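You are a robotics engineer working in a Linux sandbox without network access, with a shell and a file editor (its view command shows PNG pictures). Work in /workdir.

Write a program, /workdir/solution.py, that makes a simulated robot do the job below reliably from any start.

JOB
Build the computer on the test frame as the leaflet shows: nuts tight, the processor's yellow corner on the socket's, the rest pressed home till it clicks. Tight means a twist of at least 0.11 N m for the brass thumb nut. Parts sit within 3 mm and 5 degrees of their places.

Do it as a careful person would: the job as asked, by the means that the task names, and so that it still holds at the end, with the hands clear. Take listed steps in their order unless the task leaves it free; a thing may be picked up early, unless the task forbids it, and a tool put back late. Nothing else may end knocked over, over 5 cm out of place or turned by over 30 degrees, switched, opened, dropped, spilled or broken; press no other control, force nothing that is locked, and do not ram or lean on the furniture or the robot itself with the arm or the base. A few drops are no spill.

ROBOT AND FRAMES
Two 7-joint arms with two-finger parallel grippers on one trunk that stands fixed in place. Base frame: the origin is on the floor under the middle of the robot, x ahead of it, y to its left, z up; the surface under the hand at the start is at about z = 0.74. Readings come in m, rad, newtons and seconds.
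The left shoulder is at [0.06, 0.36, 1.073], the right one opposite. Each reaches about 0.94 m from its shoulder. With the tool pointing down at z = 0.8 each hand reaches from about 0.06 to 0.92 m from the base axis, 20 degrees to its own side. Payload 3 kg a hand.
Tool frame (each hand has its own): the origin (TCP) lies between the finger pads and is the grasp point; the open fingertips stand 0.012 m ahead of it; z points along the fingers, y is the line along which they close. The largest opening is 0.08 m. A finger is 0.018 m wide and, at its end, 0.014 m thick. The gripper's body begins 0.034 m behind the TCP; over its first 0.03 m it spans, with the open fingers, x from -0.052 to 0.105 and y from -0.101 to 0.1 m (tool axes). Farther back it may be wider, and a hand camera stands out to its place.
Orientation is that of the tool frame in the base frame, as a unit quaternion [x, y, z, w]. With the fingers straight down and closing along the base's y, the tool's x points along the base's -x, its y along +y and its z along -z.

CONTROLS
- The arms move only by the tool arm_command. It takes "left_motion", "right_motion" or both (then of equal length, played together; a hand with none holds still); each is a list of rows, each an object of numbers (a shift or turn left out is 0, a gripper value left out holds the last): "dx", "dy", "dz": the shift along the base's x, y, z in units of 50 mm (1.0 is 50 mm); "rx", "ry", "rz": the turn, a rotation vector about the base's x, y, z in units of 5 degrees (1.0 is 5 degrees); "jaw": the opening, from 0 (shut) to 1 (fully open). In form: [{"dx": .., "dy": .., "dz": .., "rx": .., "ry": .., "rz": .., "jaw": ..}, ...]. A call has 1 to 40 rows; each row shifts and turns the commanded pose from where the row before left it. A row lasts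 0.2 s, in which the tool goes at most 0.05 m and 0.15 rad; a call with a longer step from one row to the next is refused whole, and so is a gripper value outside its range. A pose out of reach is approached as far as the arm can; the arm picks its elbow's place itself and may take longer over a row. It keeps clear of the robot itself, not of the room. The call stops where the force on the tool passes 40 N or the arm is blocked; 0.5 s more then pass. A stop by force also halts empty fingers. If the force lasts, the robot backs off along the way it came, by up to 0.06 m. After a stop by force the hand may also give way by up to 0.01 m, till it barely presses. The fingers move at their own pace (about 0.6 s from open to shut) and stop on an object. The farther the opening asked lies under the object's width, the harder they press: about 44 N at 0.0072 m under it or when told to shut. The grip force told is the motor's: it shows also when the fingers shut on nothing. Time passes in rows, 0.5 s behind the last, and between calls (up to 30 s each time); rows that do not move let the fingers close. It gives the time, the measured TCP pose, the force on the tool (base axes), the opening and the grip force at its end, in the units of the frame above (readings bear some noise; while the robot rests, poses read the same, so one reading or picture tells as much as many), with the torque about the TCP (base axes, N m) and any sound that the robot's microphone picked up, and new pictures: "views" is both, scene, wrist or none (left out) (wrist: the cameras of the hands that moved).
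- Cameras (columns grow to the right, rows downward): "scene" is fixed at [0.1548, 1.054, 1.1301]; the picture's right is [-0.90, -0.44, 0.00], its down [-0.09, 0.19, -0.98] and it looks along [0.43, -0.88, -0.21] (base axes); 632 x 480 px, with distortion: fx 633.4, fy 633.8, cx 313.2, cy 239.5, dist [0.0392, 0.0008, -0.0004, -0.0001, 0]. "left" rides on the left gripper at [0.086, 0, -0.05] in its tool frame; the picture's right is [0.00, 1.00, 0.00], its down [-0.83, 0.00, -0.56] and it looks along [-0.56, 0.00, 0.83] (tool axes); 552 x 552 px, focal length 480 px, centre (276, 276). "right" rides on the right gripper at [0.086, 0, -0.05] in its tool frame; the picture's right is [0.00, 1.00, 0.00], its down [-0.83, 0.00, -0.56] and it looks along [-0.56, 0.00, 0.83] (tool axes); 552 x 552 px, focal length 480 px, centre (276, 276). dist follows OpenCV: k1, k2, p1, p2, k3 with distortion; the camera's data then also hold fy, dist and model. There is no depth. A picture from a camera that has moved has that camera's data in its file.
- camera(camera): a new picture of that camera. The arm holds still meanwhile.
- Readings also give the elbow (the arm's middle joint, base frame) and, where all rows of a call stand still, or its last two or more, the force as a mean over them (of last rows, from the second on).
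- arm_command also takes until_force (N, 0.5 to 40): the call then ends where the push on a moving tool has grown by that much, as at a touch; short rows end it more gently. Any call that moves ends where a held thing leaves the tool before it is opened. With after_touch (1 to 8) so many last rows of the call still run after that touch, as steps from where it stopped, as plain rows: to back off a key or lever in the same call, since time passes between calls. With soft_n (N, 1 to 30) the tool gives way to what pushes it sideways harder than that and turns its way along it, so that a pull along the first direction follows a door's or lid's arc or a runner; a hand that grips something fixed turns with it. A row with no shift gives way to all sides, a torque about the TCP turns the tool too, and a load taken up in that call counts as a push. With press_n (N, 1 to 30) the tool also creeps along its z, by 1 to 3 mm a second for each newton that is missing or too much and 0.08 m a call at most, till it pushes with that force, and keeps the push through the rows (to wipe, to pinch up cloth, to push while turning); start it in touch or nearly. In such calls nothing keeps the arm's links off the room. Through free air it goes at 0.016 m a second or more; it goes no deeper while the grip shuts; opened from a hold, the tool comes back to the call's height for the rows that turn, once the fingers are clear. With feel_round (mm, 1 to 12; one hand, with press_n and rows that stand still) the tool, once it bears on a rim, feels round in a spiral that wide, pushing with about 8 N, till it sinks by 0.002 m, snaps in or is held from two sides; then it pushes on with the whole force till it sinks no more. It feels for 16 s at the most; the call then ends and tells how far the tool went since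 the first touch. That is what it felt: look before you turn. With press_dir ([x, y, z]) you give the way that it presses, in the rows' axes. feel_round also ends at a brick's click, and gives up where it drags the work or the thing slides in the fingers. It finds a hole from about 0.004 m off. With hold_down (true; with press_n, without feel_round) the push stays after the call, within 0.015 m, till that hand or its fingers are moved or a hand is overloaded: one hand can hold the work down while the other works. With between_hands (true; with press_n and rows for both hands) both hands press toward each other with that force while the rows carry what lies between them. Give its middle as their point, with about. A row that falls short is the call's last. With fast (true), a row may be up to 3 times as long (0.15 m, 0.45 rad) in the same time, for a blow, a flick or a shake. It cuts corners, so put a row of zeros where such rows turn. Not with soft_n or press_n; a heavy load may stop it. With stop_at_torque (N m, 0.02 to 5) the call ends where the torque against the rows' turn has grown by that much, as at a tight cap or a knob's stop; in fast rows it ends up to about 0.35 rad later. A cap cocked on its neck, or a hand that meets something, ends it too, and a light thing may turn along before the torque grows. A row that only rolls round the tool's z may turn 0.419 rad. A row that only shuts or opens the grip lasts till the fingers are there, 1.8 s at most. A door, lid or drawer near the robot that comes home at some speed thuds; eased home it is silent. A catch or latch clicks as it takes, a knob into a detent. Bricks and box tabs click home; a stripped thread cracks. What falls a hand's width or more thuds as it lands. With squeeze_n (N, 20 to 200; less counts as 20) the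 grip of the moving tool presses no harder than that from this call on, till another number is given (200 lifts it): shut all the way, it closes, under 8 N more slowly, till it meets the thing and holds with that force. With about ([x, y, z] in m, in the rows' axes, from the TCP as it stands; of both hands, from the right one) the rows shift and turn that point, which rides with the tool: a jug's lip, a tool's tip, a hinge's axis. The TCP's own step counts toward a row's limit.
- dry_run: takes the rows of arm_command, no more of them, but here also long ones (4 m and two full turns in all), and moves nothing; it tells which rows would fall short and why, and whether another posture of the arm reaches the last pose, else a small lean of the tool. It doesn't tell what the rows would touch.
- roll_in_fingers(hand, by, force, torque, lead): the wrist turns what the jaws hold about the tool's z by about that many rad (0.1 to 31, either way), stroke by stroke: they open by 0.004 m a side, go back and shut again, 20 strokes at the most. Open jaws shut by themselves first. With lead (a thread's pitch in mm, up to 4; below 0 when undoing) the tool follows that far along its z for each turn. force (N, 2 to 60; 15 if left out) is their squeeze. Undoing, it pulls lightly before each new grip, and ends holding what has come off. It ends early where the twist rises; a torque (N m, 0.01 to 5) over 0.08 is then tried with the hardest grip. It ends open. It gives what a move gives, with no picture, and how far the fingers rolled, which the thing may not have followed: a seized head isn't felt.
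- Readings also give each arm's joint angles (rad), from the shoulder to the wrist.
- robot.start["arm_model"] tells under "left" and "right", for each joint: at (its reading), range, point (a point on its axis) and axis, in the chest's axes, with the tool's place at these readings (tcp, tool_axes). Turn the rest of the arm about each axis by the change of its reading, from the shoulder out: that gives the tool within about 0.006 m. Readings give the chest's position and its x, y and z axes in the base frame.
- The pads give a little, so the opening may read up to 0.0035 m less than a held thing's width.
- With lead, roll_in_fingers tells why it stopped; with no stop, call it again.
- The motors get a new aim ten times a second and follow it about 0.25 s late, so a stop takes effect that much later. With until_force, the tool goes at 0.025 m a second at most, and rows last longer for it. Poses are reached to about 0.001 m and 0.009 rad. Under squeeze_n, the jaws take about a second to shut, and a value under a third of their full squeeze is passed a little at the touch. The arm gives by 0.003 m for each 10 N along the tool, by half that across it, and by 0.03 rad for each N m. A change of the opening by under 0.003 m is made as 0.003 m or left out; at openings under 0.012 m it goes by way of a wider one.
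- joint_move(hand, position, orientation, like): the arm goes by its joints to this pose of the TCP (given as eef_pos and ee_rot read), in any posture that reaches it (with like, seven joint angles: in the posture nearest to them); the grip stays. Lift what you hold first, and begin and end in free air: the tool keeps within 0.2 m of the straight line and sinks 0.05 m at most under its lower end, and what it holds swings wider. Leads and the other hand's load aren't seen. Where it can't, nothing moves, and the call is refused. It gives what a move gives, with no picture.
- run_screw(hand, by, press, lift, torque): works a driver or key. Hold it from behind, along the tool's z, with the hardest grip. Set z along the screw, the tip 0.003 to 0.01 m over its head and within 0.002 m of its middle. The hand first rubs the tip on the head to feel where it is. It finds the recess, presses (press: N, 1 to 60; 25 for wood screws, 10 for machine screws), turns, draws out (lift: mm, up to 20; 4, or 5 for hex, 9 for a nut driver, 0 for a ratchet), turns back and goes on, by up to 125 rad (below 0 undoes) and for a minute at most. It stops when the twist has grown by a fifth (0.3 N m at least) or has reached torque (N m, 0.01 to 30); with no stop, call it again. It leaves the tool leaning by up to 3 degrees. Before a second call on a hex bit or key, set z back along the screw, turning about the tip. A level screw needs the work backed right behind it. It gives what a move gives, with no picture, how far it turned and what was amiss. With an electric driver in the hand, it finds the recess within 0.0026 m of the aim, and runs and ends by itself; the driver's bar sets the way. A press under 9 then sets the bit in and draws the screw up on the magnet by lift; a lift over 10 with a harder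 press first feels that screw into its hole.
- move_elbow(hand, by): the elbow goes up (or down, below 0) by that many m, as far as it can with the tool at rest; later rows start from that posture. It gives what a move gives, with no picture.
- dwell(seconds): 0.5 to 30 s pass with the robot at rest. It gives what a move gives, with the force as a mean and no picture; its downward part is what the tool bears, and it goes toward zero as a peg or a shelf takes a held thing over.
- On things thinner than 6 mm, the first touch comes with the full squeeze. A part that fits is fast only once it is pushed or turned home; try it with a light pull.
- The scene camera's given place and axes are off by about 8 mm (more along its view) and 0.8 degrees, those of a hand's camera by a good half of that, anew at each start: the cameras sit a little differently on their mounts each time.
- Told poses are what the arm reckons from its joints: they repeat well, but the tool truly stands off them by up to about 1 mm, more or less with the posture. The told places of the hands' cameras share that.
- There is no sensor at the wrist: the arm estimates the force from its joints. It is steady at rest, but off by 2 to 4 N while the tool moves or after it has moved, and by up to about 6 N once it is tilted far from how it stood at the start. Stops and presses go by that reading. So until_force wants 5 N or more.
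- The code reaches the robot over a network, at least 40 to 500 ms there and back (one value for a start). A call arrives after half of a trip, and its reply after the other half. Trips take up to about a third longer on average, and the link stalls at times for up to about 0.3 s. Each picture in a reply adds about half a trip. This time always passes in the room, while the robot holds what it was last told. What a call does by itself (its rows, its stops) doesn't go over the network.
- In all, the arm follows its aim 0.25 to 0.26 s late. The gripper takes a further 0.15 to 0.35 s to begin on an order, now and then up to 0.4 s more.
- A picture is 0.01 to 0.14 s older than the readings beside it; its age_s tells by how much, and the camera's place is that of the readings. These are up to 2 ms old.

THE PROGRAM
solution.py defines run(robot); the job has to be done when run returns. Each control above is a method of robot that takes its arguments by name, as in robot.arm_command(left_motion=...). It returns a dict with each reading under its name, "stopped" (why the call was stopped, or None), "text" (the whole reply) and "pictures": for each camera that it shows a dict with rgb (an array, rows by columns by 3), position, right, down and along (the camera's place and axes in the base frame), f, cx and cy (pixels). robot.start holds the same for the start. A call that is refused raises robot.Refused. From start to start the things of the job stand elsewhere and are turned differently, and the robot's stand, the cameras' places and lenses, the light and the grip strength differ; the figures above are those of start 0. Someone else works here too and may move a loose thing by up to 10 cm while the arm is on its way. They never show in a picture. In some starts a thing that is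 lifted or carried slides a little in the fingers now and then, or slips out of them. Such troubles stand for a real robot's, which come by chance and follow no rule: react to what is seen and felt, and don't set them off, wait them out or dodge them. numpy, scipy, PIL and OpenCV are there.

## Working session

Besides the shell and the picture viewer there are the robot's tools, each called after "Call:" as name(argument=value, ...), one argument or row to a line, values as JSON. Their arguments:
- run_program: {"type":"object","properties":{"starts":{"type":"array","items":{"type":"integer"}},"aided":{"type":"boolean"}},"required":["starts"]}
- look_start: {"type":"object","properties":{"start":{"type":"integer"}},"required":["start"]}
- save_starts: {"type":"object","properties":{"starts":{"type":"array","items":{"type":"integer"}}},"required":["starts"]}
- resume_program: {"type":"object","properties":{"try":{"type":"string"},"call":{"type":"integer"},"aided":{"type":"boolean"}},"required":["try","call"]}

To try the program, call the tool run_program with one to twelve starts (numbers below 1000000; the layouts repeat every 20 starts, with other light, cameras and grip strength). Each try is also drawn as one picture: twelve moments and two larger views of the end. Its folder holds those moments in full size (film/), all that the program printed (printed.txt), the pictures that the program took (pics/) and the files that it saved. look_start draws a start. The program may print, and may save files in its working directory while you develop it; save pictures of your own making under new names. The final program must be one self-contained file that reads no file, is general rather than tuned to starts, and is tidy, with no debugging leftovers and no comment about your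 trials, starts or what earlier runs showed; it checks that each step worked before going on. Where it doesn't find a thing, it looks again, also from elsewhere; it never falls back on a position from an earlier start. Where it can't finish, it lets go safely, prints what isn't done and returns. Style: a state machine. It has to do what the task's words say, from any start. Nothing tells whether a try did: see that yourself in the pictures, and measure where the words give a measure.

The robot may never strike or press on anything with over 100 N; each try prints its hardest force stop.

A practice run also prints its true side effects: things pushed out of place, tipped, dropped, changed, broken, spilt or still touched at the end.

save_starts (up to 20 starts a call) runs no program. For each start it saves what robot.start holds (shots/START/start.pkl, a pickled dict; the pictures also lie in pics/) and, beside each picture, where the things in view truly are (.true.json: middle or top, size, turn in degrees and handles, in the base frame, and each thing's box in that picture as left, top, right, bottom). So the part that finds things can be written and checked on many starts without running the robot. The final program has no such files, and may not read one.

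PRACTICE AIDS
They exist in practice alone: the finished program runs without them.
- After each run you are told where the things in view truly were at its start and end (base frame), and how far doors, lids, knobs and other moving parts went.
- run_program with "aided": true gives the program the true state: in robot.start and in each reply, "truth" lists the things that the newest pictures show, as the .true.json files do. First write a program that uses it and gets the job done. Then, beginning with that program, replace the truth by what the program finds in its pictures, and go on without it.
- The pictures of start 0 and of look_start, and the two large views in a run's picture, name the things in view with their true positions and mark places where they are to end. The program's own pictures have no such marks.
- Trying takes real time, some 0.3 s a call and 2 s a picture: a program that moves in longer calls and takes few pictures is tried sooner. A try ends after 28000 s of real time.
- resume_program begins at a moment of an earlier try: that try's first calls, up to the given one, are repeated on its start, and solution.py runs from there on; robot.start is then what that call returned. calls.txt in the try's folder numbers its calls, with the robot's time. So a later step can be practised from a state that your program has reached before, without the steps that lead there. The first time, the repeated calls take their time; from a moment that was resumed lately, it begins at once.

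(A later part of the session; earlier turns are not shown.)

```bash
cd /workdir && cat src/40_motion.py src/50_bench.py
```

```text
# ---------------------------------------------------------------- arms

FULL_OPENING = 0.08
WRIST_TRAVEL = 152.0
ARM_LENGTH, WRIST_OFFSET, HAND_LENGTH = 0.712, 0.088, 0.2104


class Arm:
    """One arm, moved to absolute poses, with what it holds."""

    def __init__(self, robot, side):
        self.robot, self.side = robot, side
        self.sign = 1 if side == "left" else -1
        self.shoulder = np.array(robot.start["arm_model"][side]["point"][0]) + robot.start["chest position"]
        self.clicked = self.calibrated = False
        self.load = self.hold = self.grip = self.grip_seen = self.grip_support = None
        self.note(robot.start)
        self.aim, self.mount = self.pose, Mount(self.picture, self.pose)

    def note(self, reply):
        side = self.side
        self.pose = pose(reply[side + "_eef_pos"], Rotation.from_quat(reply[side + "_ee_rot"]).as_matrix())
        self.force, self.opening = np.array(reply[side + "_force"]), reply[side + "_grip_width"]
        self.joints, self.picture = np.array(reply[side + "_joint angles"]), reply["pictures"].get(side)
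        self.text, self.stopped = reply["text"], reply["stopped"]
        for sound in re.findall(r"snap|pop", " ".join(re.findall(r"heard:.*", self.text))):
            self.clicked = sound == "snap"
        if self.load:
            self.load.pose = self.pose @ self.grip

    def azimuth(self, tool):
        return heading(tool[:3, 3] - self.shoulder)

    def wrist(self, tool):
        """The yaw of a tool pose, counted from the middle of the wrist's travel."""
        return wrap(tool_yaw(tool) - self.azimuth(tool) + 45 * self.sign)

    def stretch(self, tool):
        """The share of the arm's length that a tool pose needs."""
        x, y, z = (tool[:3, 3] - HAND_LENGTH * tool[:3, 2] - self.shoulder) @ tool[:3, :3]
        return np.hypot(np.hypot(x, y) - WRIST_OFFSET, z) / ARM_LENGTH

    def reaches(self, tool):
        return 0.22 < self.stretch(tool) < 1 and abs(self.wrist(tool)) < WRIST_TRAVEL

    def holds(self, width):
        return -4.5 * MM < self.opening - width < 2 * MM and self.opening > width / 3

    def play(self, path, jaw=None, **options):
        """Runs rows through these poses. False if the call ended early."""
        for first in range(0, len(path), 40):
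            rows = []
            for place in path[first:first + 40]:
                twist = difference(place, self.aim)
                values = np.r_[twist[:3] / 0.05, np.degrees(twist[3:]) / 5]
                rows.append(dict(zip(("dx", "dy", "dz", "rx", "ry", "rz"), values.tolist())))
                if jaw is not None:
                    rows[-1]["jaw"] = float(np.clip(jaw / FULL_OPENING, 0, 1))
                self.aim = place
            self.note(self.robot.arm_command(**{self.side + "_motion": rows}, **options))
            if self.stopped or "out of reach" in self.text:
                self.aim = self.pose
                return False
        if "press_n" in options:
            self.aim = self.pose
        elif np.linalg.norm(self.force) < 5 and not options:
            self.aim = shifted(self.aim, (self.pose[:3, 3] - self.aim[:3, 3]) / 2)
        return True

    def path(self, start, goals, step=0.04):
        """Straight ways through the goals, turning the way round that the wrist allows."""
        way = []
        for goal in goals:
            yaw = self.wrist(goal) - self.wrist(start) + wrap(self.azimuth(goal) - self.azimuth(start))
            rest = Rotation.from_matrix(turn("z", -yaw) @ goal[:3, :3] @ start[:3, :3].T).as_rotvec()
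            shift = goal[:3, 3] - start[:3, 3]
            count = int(max(np.linalg.norm(shift) / step, (abs(np.radians(yaw)) + np.linalg.norm(rest)) / 0.14)) + 1
            way += [pose(start[:3, 3] + shift * s, turn("z", yaw * s) @ spin(rest * s) @ start[:3, :3])
                    for s in np.arange(1, count + 1) / count] + [goal]
            start = goal
        return way

    def move(self, *goals, step=0.04, **options):
        if not self.play(self.path(self.aim, goals, step), **options):
            raise Trouble(f"the {self.side} hand was stopped on its way")

    def settle(self, goal, points=np.zeros((1, 3)), within=0.7 * MM):
        """Corrects the tool's pose till the points (in its frame) are where the goal has them."""
        for _ in range(8):
            if np.linalg.norm((apply(goal, points) - apply(self.pose, points))[:, :2], axis=1).max() < within:
                break
            self.move(goal)

    def set_jaws(self, opening):
        self.play([self.aim], jaw=opening)

    def press(self, force, rows=12, **options):
        """Creeps down till the hand bears on something with that force."""
        self.play([self.aim] * rows, press_n=force, press_dir=[0, 0, -1], **options)

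    def roll(self, angle, torque):
        """One stroke on a thumb nut: how far the fingers rolled, and whether they met the torque."""
        self.note(self.robot.roll_in_fingers(hand=self.side, by=angle, force=15, torque=torque, lead=THREAD_LEAD))
        self.aim = self.pose
        rolled = re.search(r"fingers rolled: (-?[\d.]+)", self.text)
        return float(rolled[1]) if rolled else 0.0, "rose to the torque" in self.text

    def roll_to(self, goal):
        """Rolls the open hand round its own axis, then makes up the rest of the way."""
        angle = np.radians(self.wrist(self.aim) - self.wrist(goal))
        shares = np.linspace(0, 1, int(abs(angle) / 0.4) + 2)[1:]
        if not self.play([self.aim @ pose(rotation=spin(UP * angle * share)) for share in shares] + [goal, goal]):
            raise Trouble(f"the {self.side} hand was stopped on its way")

    def untwist(self):
        """Brings the elbow back over the line from shoulder to hand. Needs free air."""
        if abs(self.joints[2]) > 0.6:
            like = self.joints * [0, 1, 0, 1, 0, 1, 1] + np.eye(7)[0] * -np.radians(self.azimuth(self.pose))
            self.note(self.robot.joint_move(hand=self.side, position=self.aim[:3, 3].tolist(), like=like.tolist(),
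                                            orientation=Rotation.from_matrix(self.aim[:3, :3]).as_quat().tolist()))
            self.aim = self.pose

    def look(self):
        self.note(self.robot.arm_command(**{self.side + "_motion": [{}]}, views="wrist"))
        return View(self.picture, self.pose, self.mount, self.opening)

    def viewpoint(self, target, distance, rotation, above=0.0):
        """The tool pose from which a point shows in the picture's middle, or so many degrees above it."""
        ray = self.mount.told[:3, :3] @ turn("x", above)[:, 2]
        return pose(target - rotation @ (self.mount.told[:3, 3] + distance * ray), rotation)


# ---------------------------------------------------------------- the bench

TABLE_HEIGHT = 0.74
TABLE = Shape([box(500, 0, 3000, 3000, -50, 0)])
UNEXPLORED = Shape([box(500, 0, 3000, 3000, -50, 290)])
TRAVEL_GAP = 12 * MM

Option = namedtuple("Option", "cost arm hold opening place")
NO_OPTION = Option(np.inf, None, None, None, None)


def cheapest(options):
    return min(options, key=lambda option: option.cost, default=NO_OPTION)


def way_out(tool):
    """The steepest direction in which open fingers slide off what they hold."""
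    way = UP - tool[2, 1] * tool[:3, 1]
    return way / np.linalg.norm(way)


def crowding(room):
    """Near zero with room all round, more for each thing that is close, endless at a touch."""
    return (np.exp(-room / (2 * MM)) + 0.05 * np.exp(-room / (10 * MM))).sum() if room.min() > 0 else np.inf


class Bench:
    """What is known to be on the table, and how the hands get about among it."""

    def __init__(self, robot):
        self.arms = [Arm(robot, side) for side in ("left", "right")]
        self.table, self.ground = TABLE_HEIGHT, UNEXPLORED
        self.things = []
        self.chance, self.whim = np.random.default_rng(0), 0.0

    def other(self, arm):
        return self.arms[arm is self.arms[0]]

    def all(self, kind):
        return [thing for thing in self.things if thing.kind is kind]

    def sure(self, kind):
        return [thing for thing in self.all(kind) if thing.score >= SURE]

    def around(self, arm, *without):
        """Everything but this arm's hand and the things named."""
        other = self.other(arm)
        return [Body(hand_shape(other.opening), other.pose)] + [thing for thing in self.things if thing not in without]

    def fixed(self, *without):
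        """The table and what is on it, but for the things named."""
        return [Body(self.ground, pose(UP * self.table))] + [thing for thing in self.things if thing not in without]

    def room(self, arm, tool, opening=None):
        """The least gap round the hand and its load at a tool pose."""
        moving = [(hand_shape(max(arm.opening, opening or 0)).solids, tool)]
        if arm.load:
            moving.append((arm.load.shape.solids, tool @ arm.grip))
        bodies = self.around(arm)[:1] + self.fixed(arm.load)
        return min(gaps(*solids, body).min() for body in bodies for solids in moving)

    # ------------------------------------------------------------ choosing holds

    def option(self, arm, hold, place, part, giver=()):
        """The best opening for the fingers round the part if it stands at place, and how awkward that is."""
        tool = place @ hold.pose
        if tool[2, 2] > -0.7 or not arm.reaches(tool):
            return NO_OPTION
        widest = hand_shape(FULL_OPENING).solids
        bodies = [body for body in [*self.fixed(part), *giver] if gaps(widest, tool, body, UP * 0.06).min() < 0.04]
        cost = hold.cost + 0.1 * (arm.wrist(tool) / WRIST_TRAVEL) ** 4 + 0.3 * arm.stretch(tool) ** 12
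        cost += self.whim * self.chance.random()
        options = []
        for margin in np.array([6, 4, 2.5, 1.6]) * MM:
            opening = min(hold.width + 2 * margin, FULL_OPENING)
            room = [gaps(hand_shape(opening).solids, tool, body, way_out(tool) * 0.06) for body in bodies]
            options.append(Option(cost + crowding(np.concatenate(room + [[margin, margin]])), arm, hold, opening, place))
        return cheapest(options)

    def seating(self, arm, hold, part, seat):
        """The best of the part's like turns on its seat, sooner the one that it has."""
        options = []
        for k in range(part.kind.turns):
            option = self.option(arm, hold, seat @ offset(yaw=360 * k / part.kind.turns), part)
            if option.cost < np.inf:
                options.append(option._replace(cost=option.cost + abs(difference(option.place, part.pose)[5]) / 15))
        return cheapest(options)

    def meeting(self, giver, hold, part, seat):
        """Where the part, held from its side, can be shown upright to the other hand, and that hand's best hold."""
        taker, options = self.other(giver), []
        if abs(hold.pose[2, 2]) > 0.4:
            return NO_OPTION
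        rotation = turn("z", -90 * giver.sign - heading(hold.pose[:3, 2]))
        for shift in product((-0.04, -0.1), (0.0, 0.08, 0.16, -0.08), (0.2, 0.25)):
            place = pose(seat[:3, 3] * [1, 1, 0] + UP * self.table + shift, rotation)
            hand = Body(hand_shape(hold.width), place @ hold.pose)
            bodies = self.fixed(part)
            if giver.stretch(hand.pose) < 0.95 and all(gaps(hand.shape.solids, hand.pose, b).min() > 0.025 for b in bodies):
                options += [self.option(taker, second, place, part, [hand]) for second in part.kind.holds]
            if cheapest(options).cost < 1:
                break
        for option in sorted(options, key=lambda option: option.cost)[:8]:
            if option.cost < np.inf and self.seating(taker, option.hold, part, seat).cost < np.inf:
                return option
        return NO_OPTION

    def plan(self, part, seat):
        """How best to pick the part up, and what is to be done with it then."""
        picks = [self.option(arm, hold, part.pose, part) for arm in self.arms for hold in part.kind.holds]
        picks = sorted((pick for pick in picks if pick.cost < np.inf), key=lambda pick: pick.cost)
        for sequel, state in ((self.seating, State.INSERT), (self.meeting, State.HAND_OVER)):
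            best = NO_OPTION
            for pick in picks:
                if pick.cost < best.cost:
                    best = cheapest([best, pick._replace(cost=pick.cost + sequel(pick.arm, pick.hold, part, seat).cost)])
            if best.cost < np.inf:
                return best, state
        return cheapest(picks), State.SET_ASIDE

    def free_place(self, arm, part):
        """A roomy place in a tray, in reach of both hands if may be, for the part to lie as it did."""
        options, other = [], self.other(arm)
        rest = resting(part.shape, part.pose[:3, :3])
        for tray in self.all(BOARD_TRAY) + self.all(PARTS_TRAY):
            for x, y in product(np.arange(-90, 91, 30), np.arange(-105, 106, 30)):
                place = shifted(rest, (tray.pose @ offset(x, y))[:3, 3])
                room = [gaps(part.shape.solids, raised(place, 2 * MM), body, UP * 0.1) for body in self.fixed(part)]
                cost = crowding(np.concatenate(room) / 5) + max(arm.stretch(place @ arm.hold.pose), other.stretch(place @ arm.hold.pose)) ** 8
                if cost < np.inf:
                    option = self.option(arm, arm.hold, place, part)
                    options.append(option._replace(cost=option.cost + cost))
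        return cheapest(options)

    # ------------------------------------------------------------ getting about

    def travel(self, arm, goal, opening=None):
        """Takes the hand, with what it holds, up, across and down to the goal, as low as is safe."""
        start = arm.aim
        low, high = sorted((start[2, 3], goal[2, 3]))
        for height, detour in product([*high + np.arange(0, 0.36, 0.02), *np.arange(high, low, -0.03)[1:], low], (0.0, 0.12)):
            up, over = raised(start, max(height - start[2, 3], 0)), raised(goal, height - goal[2, 3])
            across = [shifted(up, [-detour, 0, 0]), shifted(over, [-detour, 0, 0])] * (detour > 0) + [over]
            if all(arm.stretch(p) < 1 and self.room(arm, p, opening) > TRAVEL_GAP for p in [up] + arm.path(up, across)):
                if opening is not None and height > start[2, 3]:
                    arm.move(up)
                    up = arm.aim
                return arm.move(up, *across, goal, jaw=opening)
        raise Trouble(f"there is no free way for the {arm.side} hand")

    def hover(self, arm, tool, opening=None):
        """Travels to the tool pose, or as near above it as there is room."""
        for height in np.arange(0, 0.2, 0.005):
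            if self.room(arm, raised(tool, height), opening) > TRAVEL_GAP:
                return self.travel(arm, raised(tool, height), opening)
        raise Trouble(f"there is no room for the {arm.side} hand")

    def vantage(self, arm, target, distance, yaw=0.0, lean=34.0):
        """The free pose in reach, most like the one asked for, from which the camera looks at the target."""
        turns = product((0, 30, -30, 60, -60, 90, -90, 135, -135, 180), (0, -12, -24, -36, -48), (1, 0.85, 1.2))
        for swing, tip, scale in sorted(turns, key=lambda t: abs(t[0]) / 60 - t[1] / 12 + 8 * abs(t[2] - 1)):
            tool = arm.viewpoint(target, distance * scale, facing(yaw + swing, lean + tip))
            if arm.reaches(tool) and arm.stretch(tool) < 0.97 and self.room(arm, tool, FULL_OPENING) > 2 * TRAVEL_GAP:
                return tool
        return None

    def park(self, arm, beside):
        """Takes the hand off to its own side of a place."""
        place = pose([min(beside[0], 0.5), beside[1] + 0.43 * arm.sign, self.table + 0.25], facing(0))
        if apart(arm.pose, place) > 0.02:
            self.hover(arm, place)
            arm.untwist()
```

```bash
cd /workdir && cat src/60_job.py
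```

```text
# ---------------------------------------------------------------- the job

ATTEMPTS = 6
SURVEY_SPOTS = [(0.48, 0.25), (0.48, -0.05), (0.48, -0.38), (0.72, 0.0), (0.7, 0.3), (0.7, -0.35), (0.4, 0.55), (0.4, -0.62)]
CALIBRATION_VIEWS = [(0.0, 0, 30, 0.28), (0.06, 0, 0, 0.25), (-0.06, 0, 0, 0.25), (0.0, 60, 10, 0.22),
                     (0.0, 0, 0, 0.17), (0.0, -55, 10, 0.22), (0.0, -110, 15, 0.25)]
RUN_TORQUE, SNUG_TORQUE = 0.14, 0.2
PUSH_LIMIT = 34.0


class Job:
    """The state machine: each state is a method that returns the next state."""

    def __init__(self, robot):
        self.robot, self.bench = robot, Bench(robot)
        self.todo = [(kind, seat) for kind in PARTS for seat in kind.seats]
        self.base = self.part = self.arm = self.origin = self.last_seen = None
        self.attempts, self.fast = 0, False
        self.trouble = self.failed = None

    def run(self):
        state = State.SURVEY
        while state is not State.END:
            try:
                state = getattr(self, state.name.lower())()
            except (Trouble, self.robot.Refused) as trouble:
                self.trouble, self.failed = trouble, state
                self.attempts += 1
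                state = State.RECOVER if self.attempts <= ATTEMPTS + 2 else State.END
        self.report()

    @property
    def seat(self):
        return self.base.pose @ self.todo[0][1]

    # ------------------------------------------------------------ looking

    def wanted(self, kind):
        """How many loose things of that kind there are."""
        return sum(kind is other for other, _ in self.todo) or int(kind in FURNITURE)

    def take_stock(self, view, arm, kinds):
        """Follows the known things in a picture, and seeks those that are gone and the doubtful ones of these kinds."""
        bench, kinds = self.bench, list(kinds)
        loads = [hand.load for hand in bench.arms if hand.load]
        for thing in bench.things:
            others = bench.around(arm, thing)
            if thing not in loads and view.sees(thing.points, others).mean() > 0.7 and not follow(thing, view, others):
                kinds.append(thing.kind)
        for kind in dict.fromkeys(kinds):
            others = bench.around(arm, *[thing for thing in bench.things if thing.score < SURE])
            if self.base and kind is self.base.kind:
                for found in likeliest(detect(kind, view, bench.table, others), lambda kind: 1):
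                    self.base.pose, self.base.score = found.pose, found.score
            elif len(bench.sure(kind)) < self.wanted(kind):
                certain = [thing for thing in bench.things if thing in (self.base, *loads) or thing is self.part and thing.score]
                bench.things = likeliest(bench.things + detect(kind, view, bench.table, others), self.wanted, certain)

    def overlook(self, target, distance, kinds, lean=34.0, arm=None):
        """Takes stock of a spot with the hand that is nearer to it."""
        bench = self.bench
        for arm in [arm] if arm else sorted(bench.arms, key=lambda arm: np.linalg.norm(arm.shoulder - target)):
            self.make_way(arm, target)
            tool = bench.vantage(arm, target, distance, lean=lean)
            if tool is not None:
                bench.travel(arm, tool, None if arm.load else FULL_OPENING)
                if not arm.load:
                    arm.untwist()
                return self.take_stock(arm.look(), arm, kinds)

    def make_way(self, arm, target):
        """Parks the other hand if it is near the target."""
        other = self.bench.other(arm)
        if (other.pose[1, 3] - target[1]) * other.sign < 0.4:
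            self.bench.park(other, target)

    def calibrate(self, arm):
        """Learns how the hand's camera sits from pictures of the mainboard."""
        bench = self.bench
        board = self.base if self.base.kind is not FRAME else bench.all(BOARD)[0]
        self.make_way(arm, board.middle)
        views = []
        for aside, yaw, lean, distance in CALIBRATION_VIEWS:
            tool = bench.vantage(arm, board.pose[:3, 3] + [0, aside, 0], distance, yaw * arm.sign, lean)
            if tool is not None:
                bench.travel(arm, tool, FULL_OPENING)
                views.append(arm.look())
        if not calibrate(board, views):
            raise Trouble("the mainboard is not where it was")
        arm.calibrated = True
        for leaflet in bench.all(LEAFLET) * (not bench.other(arm).calibrated):
            self.overlook(leaflet.middle, 0.5, [], lean=0, arm=arm)

    def examine(self, arm, thing, tool, opening):
        """Measures a thing from straight above it, then from where the hand comes down to the tool pose."""
        bench = self.bench
        bench.hover(arm, arm.viewpoint(thing.middle, 0.11 + 1.2 * thing.radius, tool[:3, :3], 18), opening)
        views, others = [arm.look()], bench.around(arm, thing)
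        ray = thing.middle - views[0].eye[:3, 3]
        search(thing, views, level(7, 6) + sliding(ray, 4), spread(30, 30, 3, 0.2, 0.2, 30), others)
        if thing.support < RECOGNISED / 2:
            raise Trouble(f"the {thing.kind.name} is not where it was")
        bench.hover(arm, shifted(tool, way_out(tool) * 0.045), opening)
        views.append(arm.look())
        search(thing, views, sliding(ray, 12), UNTILTED, others)
        tilted = Body(thing.shape, thing.pose)
        adjust([tilted], views, [FREE], others, reaches=(6, 5, 4, 3, 2, 1.5, 1.5))
        if tilted.support > thing.support + 0.05:
            thing.pose, thing.support, thing.weakest = tilted.pose, tilted.support, tilted.weakest
        if thing.weakest < 0.7 * RECOGNISED:
            raise Trouble(f"the {thing.kind.name} is not where it was")
        return views

    def watch_load(self, arm, view):
        """Notes it if the held part has slid in the fingers."""
        part, axes = arm.load, view.tool[:3, :3]
        if not arm.holds(arm.hold.width):
            raise Trouble(f"the {part.kind.name} has slipped out")
        seen = Body(part.shape, view.tool @ arm.grip_seen)
        before = seen.points
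        adjust([seen], [view], [CLAMPED / 3], axes=axes, reaches=(2, 1.5))
        sagging = sliding(axes[:, 2], 12) + turning(axes[:, 1], 15, seen.pose[:3, 3] - view.tool[:3, 3])
        for ranges in (sagging, sagging + sliding(axes[:, 0], 10)):
            again = Body(part.shape, view.tool @ arm.grip_seen)
            if seen.support < 0.75 * arm.grip_support and search(again, [view], ranges, CLAMPED, axes=axes) > 1.15 * seen.support:
                seen = again
        if seen.support < 0.7 * RECOGNISED:
            raise Trouble(f"the {part.kind.name} lies askew in the fingers")
        if np.linalg.norm(view.project(seen.points) - view.project(before), axis=1).max() > 2:
            now = inverse(view.tool) @ seen.pose
            arm.grip, arm.grip_seen = now @ inverse(arm.grip_seen) @ arm.grip, now
            part.pose = view.tool @ arm.grip

    def sight_base(self, arm, tool):
        """Measures the frame or board from low down near the tool pose, where the load leaves enough of it in view."""
        bench, places = self.bench, []
        for shift in product((-0.05, 0, 0.05, 0.1), (-0.15, -0.1, -0.05, 0, 0.05, 0.1, 0.15), (0.05, 0.08, 0.11, 0.15, 0.2)):
            place = shifted(tool, turn("z", tool_yaw(tool)) @ shift)
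            seen = Sight(place, arm.mount, arm.opening).sees(self.base.points[::5], [Body(arm.load.shape, place @ arm.grip)])
            places.append((2 * shift[2] + 0.5 * np.hypot(*shift[:2]) - 2 * min(seen.mean(), 0.35), len(places), place))
        free = (place for _, _, place in sorted(places) if arm.reaches(place) and bench.room(arm, place) > TRAVEL_GAP)
        bench.hover(arm, next(free, raised(tool, 0.1)))
        view = arm.look()
        self.watch_load(arm, view)
        self.locate_base(arm, [view], level(8, 2.5))
        return view

    def locate_base(self, arm, views, ranges):
        base = Body(self.base.shape, self.base.pose)
        if search(base, views, ranges, STANDING, self.bench.around(arm, self.base)) < RECOGNISED:
            raise Trouble("the test frame is not where it was")
        self.base.pose = levelled(base.pose)

    # ------------------------------------------------------------ handling

    def grasp(self, option):
        """Closes the fingers on the part and works out how it sits in them."""
        arm, hold, part = option.arm, option.hold, self.part
        self.examine(arm, part, part.pose @ hold.pose, option.opening)
        tool = part.pose @ hold.pose
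        arm.move(shifted(tool, way_out(tool) * 0.035))
        arm.settle(shifted(tool, way_out(tool) * 0.035))
        arm.move(tool, step=0.005, until_force=7)
        arm.settle(tool)
        arm.set_jaws(0)
        view = arm.look()
        if not arm.holds(hold.width):
            raise Trouble(f"the fingers did not get the {part.kind.name}")
        felt = difference(inverse(view.tool) @ part.pose @ hold.pose, np.eye(4)) * [1, 0, 1, 0, 1, 0]
        seen = Body(part.shape, view.tool @ nudged(np.eye(4), felt) @ inverse(hold.pose))
        adjust([seen], [view], [CLAMPED], axes=view.tool[:3, :3])
        arm.grip_seen, arm.grip_support = inverse(view.tool) @ seen.pose, seen.support
        felt += difference(arm.grip_seen @ hold.pose, np.eye(4)) * [0, 1, 0, 1, 0, 1]
        arm.load, arm.hold, arm.grip = part, hold, nudged(np.eye(4), felt) @ inverse(hold.pose)
        self.arm = arm

    def release(self, arm, opening, way=None):
        """Opens the fingers and draws them off."""
        arm.load = None
        arm.set_jaws(opening)
        way = way_out(arm.pose) if way is None else way
        arm.move(shifted(arm.aim, way * 0.035), step=0.01)

    def free_arc(self, arm, place, opening):
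        """The highest yaw and the width (rad) of the widest arc through which the hand can roll."""
        yaws = arm.azimuth(place) - 45 * arm.sign + np.arange(-WRIST_TRAVEL + 7, WRIST_TRAVEL, 5)
        bodies = self.bench.fixed(self.part)
        runs, run = [], 0
        for yaw in yaws:
            tool = pose(place[:3, 3], facing(yaw))
            room = [gaps(hand_shape(opening).solids, tool, b).min() - 7 * MM * (b in self.bench.all(LEAFLET)) for b in bodies]
            run = run + 1 if min(room) > 0.5 * MM else 0
            runs.append((min(run - 1, 44) * 5, -abs(arm.wrist(tool) - 110), yaw))
        width, _, yaw = max(runs)
        if width < 20:
            raise Trouble("there is no room to turn the nut")
        return yaw, np.radians(width)

    # ------------------------------------------------------------ states

    def survey(self):
        """Finds the frame and the trays from high up, then the leaflet behind them and the parts in the trays."""
        bench = self.bench
        for spot in SURVEY_SPOTS:
            if not all(bench.sure(kind) for kind in (FRAME, *TRAYS)):
                self.overlook(np.r_[spot, bench.table], 0.5, (FRAME, *TRAYS), lean=20)
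        if not bench.all(FRAME):
            raise Trouble("the test frame is not to be found")
        self.base = bench.all(FRAME)[0]
        for aside in (0, 0.15, -0.15):
            if not bench.sure(LEAFLET):
                self.overlook(self.base.pose[:3, 3] + [0.27, aside, 0.13], 0.5, [LEAFLET], lean=0)
        for tray, kinds in ((PARTS_TRAY, PARTS[2:]), (BOARD_TRAY, PARTS[:2])):
            for thing in bench.all(tray):
                self.overlook(thing.pose[:3, 3], 0.4, kinds)
        bench.ground = TABLE
        return State.CHOOSE

    def choose(self):
        """Ticks off the step that is done and takes up the next."""
        bench = self.bench
        if self.part:
            kind, seat = self.todo.pop(0)
            bench.things.remove(self.part)
            if kind is BOARD:
                shape, self.base.pose = joined(BOARD.shape, FRAME.shape, inverse(seat)), levelled(self.part.pose)
            else:
                shape = joined(self.base.shape, kind.shape, seat)
            self.base.shape, self.base.kind = shape, replace(BOARD, name="computer", shape=shape, support=0, seats=())
        self.part, self.last_seen, self.attempts, bench.whim = None, None, 0, 0.0
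        return State.FIND if self.todo else State.FINISH

    def find(self):
        """Looks for the step's part: where it was, round there, then all over the table."""
        bench, kind = self.bench, self.todo[0][0]
        spots = [thing.middle for thing in sorted(bench.all(kind), key=lambda thing: apart(thing.pose, self.seat))]
        if self.last_seen is not None:
            spots = [self.last_seen + [*shift, 0] for shift in ((0, 0), (0, 0.12), (0, -0.12))] + spots
        spots += [thing.pose[:3, 3] for thing in bench.all(BOARD_TRAY) + bench.all(PARTS_TRAY) + [self.base]]
        for spot in spots + SURVEY_SPOTS:
            target = pose([*spot[:2], bench.table])
            self.overlook(target[:3, 3], 0.32, [kind])
            found = [thing for thing in bench.sure(kind) if apart(thing.pose, target) < 0.17]
            if found:
                self.part = min(found, key=lambda thing: apart(thing.pose, target))
                break
        else:
            self.part = max((thing for thing in bench.all(kind) if thing.score), key=lambda thing: thing.score, default=None)
        if self.part is None:
            raise Trouble(f"the {kind.name} is not to be found")
        self.last_seen, self.fast = self.part.middle, False
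        return State.PICK

    def pick(self):
        bench, part = self.bench, self.part
        if part.kind is NUT and self.arm and apart(part.pose, self.seat) < 3 * MM:
            part.pose = raised(self.seat, 4 * MM)
            return State.SCREW
        option, sequel = bench.plan(part, self.seat)
        if option.cost == np.inf:
            raise Trouble(f"no hand can get at the {part.kind.name}")
        for arm in bench.arms if sequel is State.HAND_OVER else [option.arm]:
            if not arm.calibrated:
                self.calibrate(arm)
                return State.FIND
        self.make_way(option.arm, self.seat[:3, 3])
        self.make_way(option.arm, part.middle)
        self.grasp(option)
        self.origin = part.pose
        option.arm.move(raised(option.arm.aim, 0.02), step=0.005)
        return sequel

    def hand_over(self):
        """Shows a part that lay on its side upright to the other hand, which takes it from above."""
        bench, giver, part = self.bench, self.arm, self.part
        option = bench.meeting(giver, giver.hold, part, self.seat)
        if option.cost == np.inf:
            return State.SET_ASIDE
        goal = option.place @ inverse(giver.grip)
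        bench.park(option.arm, goal[:3, 3])
        bench.travel(giver, pose(goal[:3, 3], facing(tool_yaw(goal))))
        bench.travel(giver, goal)
        self.watch_load(giver, giver.look())
        self.grasp(option)
        self.release(giver, giver.hold.width + 10 * MM, -giver.pose[:3, 2])
        giver.move(shifted(giver.aim, -0.2 * giver.pose[:3, 2]))
        bench.park(giver, self.seat[:3, 3])
        self.origin = None
        return State.INSERT

    def set_aside(self):
        """Lays the held part down: in its holder if it needs one, else where there is room."""
        bench, arm, part = self.bench, self.arm, self.part
        if part.kind in (MEMORY, CARD) and self.origin is not None:
            option = bench.option(arm, arm.hold, self.origin, part)
        else:
            option = bench.free_place(arm, part)
        if option.cost == np.inf:
            raise Trouble(f"there is no place to lay the {part.kind.name} down")
        goal = raised(option.place @ inverse(arm.grip), 0.015)
        self.make_way(arm, goal[:3, 3])
        bench.travel(arm, goal)
        arm.settle(goal)
        arm.press(5)
        self.release(arm, option.opening)
        self.last_seen = part.middle
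        self.attempts += 1
        return State.FIND if self.attempts <= ATTEMPTS else State.FINISH

    def insert(self):
        """Lowers the held part into its socket, feeling for it if need be, and lets go."""
        bench, arm, part = self.bench, self.arm, self.part
        kind = part.kind
        option = bench.seating(arm, arm.hold, part, self.seat)
        if option.cost == np.inf:
            return State.SET_ASIDE
        on_base = inverse(self.base.pose) @ option.place

        def goal(height):
            return raised(self.base.pose @ on_base @ inverse(arm.grip), height * MM)

        def height():
            return (part.pose[2, 3] - self.seat[2, 3]) / MM

        far = self.sight_base(arm, goal(0))
        bench.hover(arm, goal(kind.rim + 30))
        arm.move(goal(kind.rim + 12), step=0.005, until_force=7)
        near = arm.look()
        self.watch_load(arm, near)
        again = Body(self.base.shape, self.base.pose)
        if search(again, [near], level(2, 0.5), RESTING, bench.around(arm, self.base)) < RECOGNISED / 2:
            raise Trouble("the test frame is not where it was")
        self.locate_base(arm, [far, near], level(0.5, 0.2))
        arm.move(goal(kind.rim + 5))
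        arm.settle(goal(kind.rim + 5), apply(arm.grip, part.shape.points[::5]), 0.35 * MM)
        arm.clicked = False
        arm.press(5)
        if height() > max(kind.rim - 3, 1.6):
            arm.press(8, rows=3, feel_round=min(2 + self.attempts, 4))
        if height() > max(kind.rim - 1, 2):
            raise Trouble(f"the {kind.name} does not go in")
        self.fast = arm.clicked
        self.release(arm, option.opening)
        return State.INSPECT

    def inspect(self):
        """Checks by eye that the part is in its socket, and at the end that it is right down."""
        bench, arm, part = self.bench, self.arm, self.part
        kind = part.kind
        tool = pose(part.middle + UP * 0.015, facing(tool_yaw(arm.pose)))
        views = self.examine(arm, part, tool, FULL_OPENING)
        if kind is not BOARD:
            self.locate_base(arm, views, level(3, 1))
        error = inverse(self.seat) @ part.pose
        askew = 0 if kind is NUT else abs(wrap(heading(error[:3, 0]), 360 / kind.turns))
        home = self.fast or kind.fixing is State.CHOOSE
        if np.linalg.norm(error[:2, 3]) > 2.5 * MM or askew > 4 or tilt(error) > (2.5 if home else 6):
            raise Trouble(f"the {kind.name} sits askew")
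        if error[2, 3] > (1.4 if home else kind.rim + 1.5) * MM:
            raise Trouble(f"the {kind.name} sits too high")
        return State.CHOOSE if home else kind.fixing

    def screw(self):
        """Runs the nut down stroke by stroke till the torque rises, then snugs it."""
        arm, opening, rolled = self.arm, 25 * MM, 0.0
        centre, lowest = self.part.pose[:3, 3] + UP * NUT_HOLD, self.seat[2, 3] + NUT_HOLD
        yaw, arc = self.free_arc(arm, raised(self.seat, NUT_HOLD), opening)
        self.bench.hover(arm, pose(centre + UP * 0.03, facing(yaw)), opening)
        arm.settle(pose(centre + UP * 0.03, facing(yaw)))
        arm.move(pose(centre, facing(yaw)), step=0.005, until_force=7)

        def stroke(angle, torque):
            """The hand gives way as it rolls, which tells where the nut's axis is."""
            arm.roll_to(pose(centre, facing(yaw)))
            before = arm.pose
            angle, tight = arm.roll(min(angle, arc), torque)
            swing = (arm.pose @ inverse(before))[:2]
            if np.trace(swing[:, :2]) < 0:
                axis = np.linalg.solve(np.eye(2) - swing[:, :2], arm.pose[:2, 3] - swing[:, :2] @ before[:2, 3])
                centre[:2] += 0.6 * (axis - centre[:2])
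            centre[2] = max(centre[2] - angle / (2 * np.pi) * THREAD_LEAD * MM, lowest)
            return angle, tight

        while not self.fast and rolled < 70:
            angle, tight = stroke(arc, RUN_TORQUE)
            rolled += max(angle, 0.5)
            if tight:
                stroke(1.2, SNUG_TORQUE)
                self.fast = stroke(0.6, RUN_TORQUE)[1]
        self.release(arm, opening)
        if not self.fast:
            raise Trouble("the thumb nut does not get tight")
        self.part.pose = self.seat
        return State.INSPECT

    def push(self):
        """Bears down on the part with shut fingertips, a little more each time, till it clicks."""
        bench, arm, part = self.bench, self.arm, self.part
        tips = raised(part.pose @ offset(*part.kind.top), 12 * MM)[:3, 3]
        tools = [pose(tips, facing(heading(self.base.pose[:3, 0]) + yaw)) for yaw in (0, 90, 180, 270)]

        def awkward(tool):
            room = [gaps(hand_shape(0).solids, raised(tool, -2 * MM), body, UP * 0.04) for body in bench.fixed(part)]
            return crowding(np.concatenate(room)) + abs(arm.wrist(tool) - arm.wrist(arm.pose)) / 900

        tool = min(filter(arm.reaches, tools), key=awkward)
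        bench.hover(arm, raised(tool, 0.025), 0.0)
        arm.set_jaws(0)
        arm.move(raised(tool, 3 * MM), step=0.01)
        arm.settle(raised(tool, 3 * MM))
        for _ in range(30):
            if not arm.play([raised(arm.aim, -1.5 * MM)] * 2, views="none") or arm.clicked or arm.force[2] > PUSH_LIMIT:
                break
        part.pose = raised(part.pose, min(arm.pose[2, 3] - tips[2], 0))
        self.fast = arm.clicked
        arm.move(raised(arm.pose, 0.03))
        if not self.fast:
            raise Trouble(f"the {part.kind.name} does not click")
        return State.INSPECT

    def recover(self):
        """Gets the hands free, sees where things stand and decides where to take the step up again."""
        bench = self.bench
        bench.whim = 0.2 * self.attempts
        for arm in bench.arms:
            if arm.load and not arm.holds(arm.hold.width):
                self.last_seen = arm.load.middle
                bench.things.remove(arm.load)
                arm.load = None
            if bench.room(arm, arm.pose) < TRAVEL_GAP and tilt(arm.pose) > 130:
                if not arm.load:
                    arm.set_jaws(arm.opening + 8 * MM)
                arm.move(raised(arm.aim, 0.04), step=0.01)
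        holder = next((arm for arm in bench.arms if arm.load), None)
        if self.attempts > ATTEMPTS:
            return State.SET_ASIDE if holder and self.failed is not State.SET_ASIDE else State.FINISH
        if self.base is None:
            return State.SURVEY
        if self.failed in (State.INSERT, State.INSPECT):
            self.overlook(self.base.pose[:3, 3], 0.38, [self.todo[0][0]])
        if holder:
            if self.attempts % 3 == 0:
                return State.SET_ASIDE
            return State.HAND_OVER if abs(holder.hold.pose[2, 2]) < 0.4 else State.INSERT
        if self.failed is State.SCREW or self.failed is State.PUSH and self.attempts % 2:
            return State.INSPECT
        if self.fast:
            return State.INSPECT if self.attempts < 3 else State.CHOOSE
        return State.FIND

    def finish(self):
        """Takes both hands clear."""
        for arm in self.bench.arms:
            self.bench.park(arm, self.base.pose[:3, 3])
        return State.END

    def report(self):
        if self.todo:
            print(f"Not done: {', '.join(kind.name for kind, _ in self.todo)}. Last trouble: {self.trouble}.")
        else:
            print("The computer is built.")


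def run(robot):
    Job(robot).run()
```

```bash
cd /workdir && cat dev.py live.py ed.py fd.py tools.py data.py td.py lg.sh; ls runs | tail -20; ls shots
```

```text
import pickle, sys, glob, time, re
for f in sorted(glob.glob('/workdir/src/*.py')):
    exec(compile(open(f).read(),f,'exec'))
class Rec:
    """Development only: logs every call and keeps the pictures."""
    def __init__(s,robot):
        s._r=robot; s.start=robot.start; s.Refused=robot.Refused; s.shots=[]; s.f=open('log.txt','w'); s.n=0; s.tag=''; s.strict=True; s.h='left'; s.w={h:robot.start.get(h+'_grip_width') for h in('left','right')}
    def log(s,*a): print(*a,file=s.f,flush=True)
    def __getattr__(s,name):
        fn=getattr(s._r,name)
        def call(**k):
            try: rep=fn(**k)
            except s._r.Refused as e:
                s.log('REFUSED',name,str(e)[:300]); raise
            s.n+=1
            for h in s.w: s.w[h]=rep.get(h+'_grip_width',s.w[h])
            h=k.get('hand') or k.get('camera') or ('left' if 'left_motion' in k else 'right' if 'right_motion' in k else s.h); s.h=h
            opts={a:(b if not a.endswith('motion') else len(b)) for a,b in k.items() if a not in('hand','camera')}
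            ex=[l[:260] for l in rep['text'].split('\n') if not l.startswith(('left_','right_','chest','time','left joints','right joints','pictures','truth','stops so far'))]
            if 'truth' in rep: s.truth=rep['truth']
            if name=='camera': s.log(f'#{s.n} camera {h}')
            elif k.get('views')=='wrist':
                p=dict(rep['pictures'][h]); p.update(hand=h,width=s.w[h],tag=s.tag,truth=rep.get('truth'),call=s.n,tool=pose(rep[h+'_eef_pos'],Rotation.from_quat(rep[h+'_ee_rot']).as_matrix())); s.shots.append(p)
                s.log(f'#{s.n} shot {len(s.shots)-1} {h} {s.tag}')
            elif name=='dry_run': s.log(f'#{s.n} dry',rep['text'][:160].replace('\n',' | '))
            else:
                R=Rotation.from_quat(rep[h+'_ee_rot']).as_matrix()@DOWN
                e=Rotation.from_matrix(R).as_euler('ZYX',degrees=True)
                s.log(f"#{s.n} t={rep['time']:.0f} {h[0]} {name[:4]} {' '.join(f'{a[-6:]}={b:.3g}' if isinstance(b,float) else f'{a[-6:]}={b}' for a,b in opts.items())} | {' '.join(f'{x*1e3:.1f}' for x in rep[h+'_eef_pos'])} ypr {e[0]:.1f} {e[1]:.1f} {e[2]:.1f} F {rep[h+'_force']} T {rep[h+'_wrist_torque']} w {rep[h+'_grip_width']*1e3:.1f}/{rep[h+'_grip_force']:.0f}",*ex)
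            if s.strict and 'passed its limit' in rep['text']: raise SystemError('force stop')
            return rep
        return call
    def save(s): pickle.dump(s.shots,open('shots.pkl','wb'))
def fmt(T): return ' '.join(f'{x*1e3:.2f}' for x in T[:3,3])+' / '+' '.join(f'{x:.2f}' for x in Rotation.from_matrix(T[:3,:3]).as_euler('ZYX',degrees=True))
def fd(t): return ' '.join(f'{x*1e3:.2f}' for x in t[:3])+' / '+' '.join(f'{x:.2f}' for x in np.degrees(t[3:]))
def main(fn):
    def run(robot):
        r=Rec(robot)
        try: fn(r)
        except SystemError as e: r.log('ABORT',e)
        finally: r.save()
    return run

def views_of(S,mount): return [View(s,s['tool'],mount,s['width']) for s in S]
def shots(run): return pickle.load(open(glob.glob(f'/workdir/runs/{run:03d}_*')[0]+'/shots.pkl','rb'))
import warnings; warnings.filterwarnings('ignore',message='Gimbal')
def load_ck(run,call=None,start='*'):
    class U(pickle.Unpickler):
        def persistent_load(s,p): return None if p[0]=='R' else (PARTS+FURNITURE)[p[1]]
    path=sorted(glob.glob(f'/workdir/runs/{run:03d}_start{start}/ck{"*" if call is None else f"{call:04d}"}.pkl'))[-1]
    return U(open(path,'rb')).load()[0]
def run_views(run,start='*'):
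    j=load_ck(run,None,start); M={a.side:a.mount for a in j.bench.arms}; S=shots(run) if start=='*' else shots_of(run,start)
    return S,(lambda i:View(S[i],S[i]['tool'],M[S[i]['hand']],S[i]['width'])),j
def shots_of(run,start): return pickle.load(open(f'/workdir/runs/{run:03d}_start{start}/shots.pkl','rb'))
"""Development harness: the program of src/ with logging, and optionally the practice aid as its finder."""
import dev, traceback, time
from dev import *
G=dev.__dict__
NAMES={'test frame':'test frame','mainboard':'mainboard','thumb nut':'brass thumb nut','processor':'processor','chipset cooler':'copper chipset cooler','heat sink':'processor heat sink','fan':'processor fan','power module':'yellow power module','memory module':'red memory module','graphics card':'purple graphics card','mainboard tray':'black mainboard tray','component tray':'beige component tray','leaflet':'computer leaflet'}
R=[None]; J=[None]
def log(*a): R[0].log(*a)
def truth_poses(kind,truth):
    out=[]
    for t in truth or []:
        if t['name']!=NAMES[kind.name]: continue
        c=np.array(t['centre']); lo,hi=kind.shape.solids[:,0].min(0),kind.shape.solids[:,1].max(0); mid=(lo+hi)/2
        if kind is LEAFLET:
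            Rm=turn('z',t['yaw']); out.append([pose(np.r_[c[:2],.74]+Rm@[0,-.0965,0]+Rm@turn('x',63.2)@[0,.1485,0],Rm@turn('x',63.2))]); continue
        if t['tilt']<30: Rs=[turn('z',t['yaw'])]
        else: Rs=[turn('z',t['yaw']+k)@ON_SIDE for k in(0,90,180,270)]
        Ts=[pose(c-Rm@mid,Rm) for Rm in Rs]
        if kind in FURNITURE:
            for T in Ts: T[2,3]=.74
        out.append(Ts)
    return out
def aided_detect(kind,view,table,others):
    found=[]
    for Ts in truth_poses(kind,R[0].truth):
        fits=[Thing(kind,T) for T in Ts]
        if any(getattr(o,'kind',0) is kind and np.linalg.norm(o.middle-fits[0].middle)<.015 for o in others): continue
        if len(fits)>1 or kind not in FURNITURE:
            for f in fits: follow(f,view,others)
        found.append(max(fits,key=lambda f:f.score)); found[-1].score=.9
    return found
def nm(b): return getattr(getattr(b,'kind',None),'name','') or next((k.name for k in PARTS+FURNITURE if k.shape is b.shape),'base')
def harness(aided=False,before=None,verbose=1):
    if aided: G['detect']=aided_detect
    det=G['detect']
    def detect(kind,view,*a,**k):
        t=time.time(); f=det(kind,view,*a,**k); log('    detect',kind.name,[(fmt(b.pose),round(float(b.score),2)) for b in sorted(f,key=lambda b:-b.score)[:5]],f'{time.time()-t:.1f}s'); return f
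    G['detect']=detect
    srch=G['search']
    def search(body,views,*a,**k):
        p=body.pose; t=time.time(); s=srch(body,views,*a,**k); who=sys._getframe(1).f_code.co_name
        if who=='locate_base': who=sys._getframe(2).f_code.co_name
        if who not in('follow','calibrate','detect') or s<.3 and sys._getframe(2).f_code.co_name=='take_stock': log(f'    {who} {nm(body)} {len(views)}v {s:.2f}{f"/{body.weakest:.2f}" if len(views)>1 else ""} @ {fmt(body.pose)} d {fd(difference(body.pose,p))} {time.time()-t:.1f}s')
        return s
    G['search']=search
    cal=G['calibrate']
    def calibrate(body,views,*a,**k):
        ok=cal(body,views,*a,**k); log('    calibrated',ok,len(views),round(body.support,2),fmt(body.pose),'mount',fd(difference(views[0].mount.error,np.eye(4)))); return ok
    G['calibrate']=calibrate
    def wrapm(cls,name,pre=None,post=None):
        fn=getattr(cls,name)
        def w(self,*a,**k):
            if pre: pre(self,*a,**k)
            try: out=fn(self,*a,**k)
            except Trouble as e:
                if name.upper() in State.__members__: log('!! TROUBLE',name,e)
                raise
            if post: post(self,out,*a,**k)
            return out
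        setattr(cls,name,w)
    def pre(name):
        def f(j):
            R[0].tag=f"{name}:{j.todo[0][0].name if j.todo else ''}"; log('==',R[0].tag,f'try {j.attempts} real {time.time()-T0:.0f} call {R[0].n}')
            if name in('find','pick','insert','screw','push','hand_over','survey','inspect'): checkpoint(j,name)
        return f
    def rel(j,out=None,*a):
        if j.part is not None: log('    on seat',j.part.kind.name,fmt(inverse(j.seat)@j.part.pose),round(float(j.part.support),2))
    for st in State:
        if st is not State.END: wrapm(Job,st.name.lower(),pre(st.name.lower()),rel if st is State.INSPECT else None)
    def opt(o): return f'{o.cost:.2f} {o.arm.side} hold {fmt(o.hold.pose@pose(rotation=DOWN))} open {o.opening*1e3:.1f} yaw {tool_yaw(o.place@o.hold.pose):.0f}' if o.cost<np.inf else 'none'
    wrapm(Bench,'plan',post=lambda b,out,*a:log('    plan',opt(out[0]),out[1].name))
    wrapm(Arm,'press',post=lambda a,out,*x,**k:rel(J[0]))
    wrapm(Arm,'settle',post=lambda a,out,goal,*x:log('    settled',fd(difference(goal,a.pose))))
    wrapm(Job,'grasp',post=lambda j,out,o:log('    grip',fd(difference(o.arm.grip@o.hold.pose,np.eye(4))),'seen',fd(difference(o.arm.grip_seen@o.hold.pose,np.eye(4))),round(float(o.arm.grip_support),2)))
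    wrapm(Job,'free_arc',post=lambda j,out,*a:log('    arc',out))
    T0=time.time()
    def checkpoint(j,name):
        import io
        kinds={id(k):('K',i) for i,k in enumerate(PARTS+FURNITURE)}
        class P(pickle.Pickler):
            def persistent_id(s,o): return ('R',0) if o is R[0] else kinds.get(id(o))
        f=open(f'ck{R[0].n+R[0].base:04d}.pkl','wb'); pics=[a.picture for a in j.bench.arms]
        for a in j.bench.arms: a.picture=None
        P(f).dump((j,name)); f.close()
        for a,p in zip(j.bench.arms,pics): a.picture=p
    globals()["checkpoint_fn"]=checkpoint
    def run(robot,resume=None):
        r=R[0]=Rec(robot); log('BEGIN',time.strftime('%X')); r.strict=False; r.base=0; r.truth=robot.start.get('truth')
        try:
            if resume:
                class U(pickle.Unpickler):
                    def persistent_load(s,p): return r if p[0]=='R' else (PARTS+FURNITURE)[p[1]]
                path=glob.glob(f'/workdir/runs/{resume[0]:03d}_*/ck{resume[1]:04d}.pkl')[0]; r.base=resume[1]
                j,name=U(open(path,'rb')).load(); J[0]=j
                if before: name=before(j) or name
                first=[State[name.upper()]]; survey=Job.survey
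                Job.survey=lambda s:first.pop() if first else survey(s)
            else:
                j=J[0]=Job(r)
                if before: before(j)
            j.run()
        except SystemError as e: log('ABORT',e)
        except Exception: log(traceback.format_exc())
        finally: r.save(); log('END',f'real {time.time()-T0:.0f}')
    return run
def sub(p,*pairs):
    import glob
    p=glob.glob('/workdir/src/'+p+'*.py')[0] if p.isdigit() else p
    s=open(p).read()
    for a,b in zip(pairs[::2],pairs[1::2]):
        assert s.count(a)==1,(p,a,s.count(a)); s=s.replace(a,b)
    open(p,'w').write(s)
def between(p,a,b,new):
    import glob
    p=glob.glob('/workdir/src/'+p+'*.py')[0] if p.isdigit() else p
    s=open(p).read(); i=s.index(a); j=s.index(b,i+1) if b else len(s); open(p,'w').write(s[:i]+new+s[j:])
from dev import *
from tools import *
def draw(view,bodies,zoom=2,crop=None,others=(),at=None):
    im=cv2.resize(view.rgb,None,fx=zoom,fy=zoom,interpolation=cv2.INTER_CUBIC); allp=[]
    for b in bodies:
        P=apply(b.pose,b.shape.points); s=view.sees(P,list(bodies)+list(others)); u=(view.project(P[s])+0.5)*zoom-0.5; allp.append(u)
        for x,y in u: cv2.circle(im,(int(round(x*16)),int(round(y*16))),14,(255,0,255),-1,cv2.LINE_AA,4)
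    if crop:
        u=np.concatenate(allp); c=((u.min(0)+u.max(0))/2).astype(int) if len(u) else np.array([276*zoom]*2)
        if at is not None: c=((view.project(np.array([at]))[0]+.5)*zoom).astype(int)
        c=np.clip(c,crop//2,552*zoom-crop//2); im=im[c[1]-crop//2:c[1]+crop//2,c[0]-crop//2:c[0]+crop//2]
    return im
src=open('/workdir/fitdims.py').read(); exec(src[src.index('def dims'):])
import numpy as np, cv2, pickle, json
from PIL import Image
def mont(ims, cols, name, size=None):
    ims=[np.asarray(Image.open(i).convert('RGB')) if isinstance(i,str) else i for i in ims]
    if size: ims=[cv2.resize(i,size,interpolation=cv2.INTER_AREA if size[0]<i.shape[1] else cv2.INTER_CUBIC) for i in ims]
    h=max(i.shape[0] for i in ims); w=max(i.shape[1] for i in ims)
    rows=(len(ims)+cols-1)//cols
    M=np.zeros((rows*h,cols*w,3),np.uint8)
    for k,i in enumerate(ims):
        M[k//cols*h:k//cols*h+i.shape[0],k%cols*w:k%cols*w+i.shape[1]]=i
    Image.fromarray(M).save(name)
from dev import *
import live
def survey_set(run):
    for d in sorted(glob.glob(f'/workdir/runs/{run:03d}_start*')):
        S=pickle.load(open(d+'/shots.pkl','rb')); T={}
        for s in S:
            for t in s['truth'] or []: T[(t['name'],tuple(t['centre']))]=t
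        yield int(d.split('start')[1]),[View(s,s['tool'],Mount(s,s['tool']),s['width']) for s in S],list(T.values())
def top_points(shape,rest,n=7):
    """points on the upper faces"""
    c=apply(rest,box_corners(shape.solids)); lo,hi=c.min(1),c.max(1)
    t=(np.arange(n)+.5)/n; g=np.array([[x,y] for x in lo[:,0].min()+t*(hi[:,0].max()-lo[:,0].min()) for y in lo[:,1].min()+t*(hi[:,1].max()-lo[:,1].min())])
    inside=((g[:,None]>=lo[:,:2])&(g[:,None]<=hi[:,:2])).all(2); z=np.where(inside,hi[:,2],-9).max(1)
    return apply(inverse(rest),np.c_[g,z][z>-9])
import sys; sys.path.insert(0,'/workdir')
from data import *
cv2.setNumThreads(1)
FP=[]
def right(k,f,G):
    return [i for i,Ts in enumerate(G) for p in Ts if np.linalg.norm(Body(k.shape,p).middle-f.middle)<.022 and (k is NUT or np.degrees(np.arccos(np.clip(p[:3,2]@f.pose[:3,2],-1,1)))<10 and (abs(f.pose[2,2])<.3 or abs(wrap(heading(p[:3,0])-heading(f.pose[:3,0]),360/k.turns))<4))]
def evaluate(sets,kinds):
    R={k.name:dict(hit=[],miss=[],fp=[]) for k in kinds}
    for st,views,T in sets:
        for vi,v in enumerate(views):
            A=likeliest([f for k in kinds for f in detect(k,v,.74,[])],lambda k:max(1,len(k.seats)))
            for k in kinds:
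                r=R[k.name]; G=live.truth_poses(k,T); used=set()
                for f in A:
                    if f.kind is not k: continue
                    ok=right(k,f,G); used|=set(ok)
                    if not ok and G: FP.append((float(f.score),k.name,v,f))
                    if ok or G: r['hit' if ok else 'fp'].append((round(float(f.score),2),st,vi))
                for i,Ts in enumerate(G):
                    if i not in used and v.sees(Body(k.shape,Ts[0]).points).mean()>.85: r['miss'].append((st,vi))
    for n,r in R.items():
        h=np.array(r['hit']).reshape(-1,3)
        print(f"{n}: hit {len(h)}",np.percentile(h[:,0],[0,10,50]).round(2) if len(h) else '',f"miss {len(r['miss'])}",r['miss'][:6],f"fp {len(r['fp'])}",sorted(r['fp'],reverse=True)[:4])
if __name__=='__main__':
    part=int(sys.argv[2]); ks=PARTS+FURNITURE
    evaluate((s for s in survey_set(int(sys.argv[1])) if s[0]%2==part),ks)
    from fd import draw,mont
    ims=[]
    for s,n,v,f in sorted(FP,key=lambda x:-x[0])[:24]:
        r=int(np.clip(np.ptp(v.project(f.points),axis=0).max()*2*1.6,200,1104))//2*2
        im=cv2.resize(draw(v,[f],crop=r),(260,260),interpolation=cv2.INTER_AREA); cv2.putText(im,f'{n[:14]} {s:.2f}',(2,14),0,.5,(255,255,255)); ims.append(im)
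    if ims: mont(ims,6,f'tmp/fp{part}.png')
#!/bin/bash
# the log without the robot calls, save for remarkable ones
d=$1; [ -d "$d" ] || d=$(ls -d /workdir/runs/$(printf %03d $((10#${1:-0})))_* 2>/dev/null); [ -d "$d" ] || d=$(/workdir/last.sh)
grep -E '^[^#]|stopped|heard|reach|REFUSED|feel' $d/log.txt | sed -E 's/ T \[[^]]*\]//' | cut -c1-${2:-230}
023_start10
024_start10
025_start10
026_start20
026_start21
026_start22
026_start23
026_start24
026_start25
026_start26
026_start27
026_start28
026_start29
026_start31
026_start32
027_start20
027_start24
027_start27
027_start30
028_start34
0
1
10
11
12
13
14
15
16
17
18
19
2
3
4
5
6
7
8
9
```

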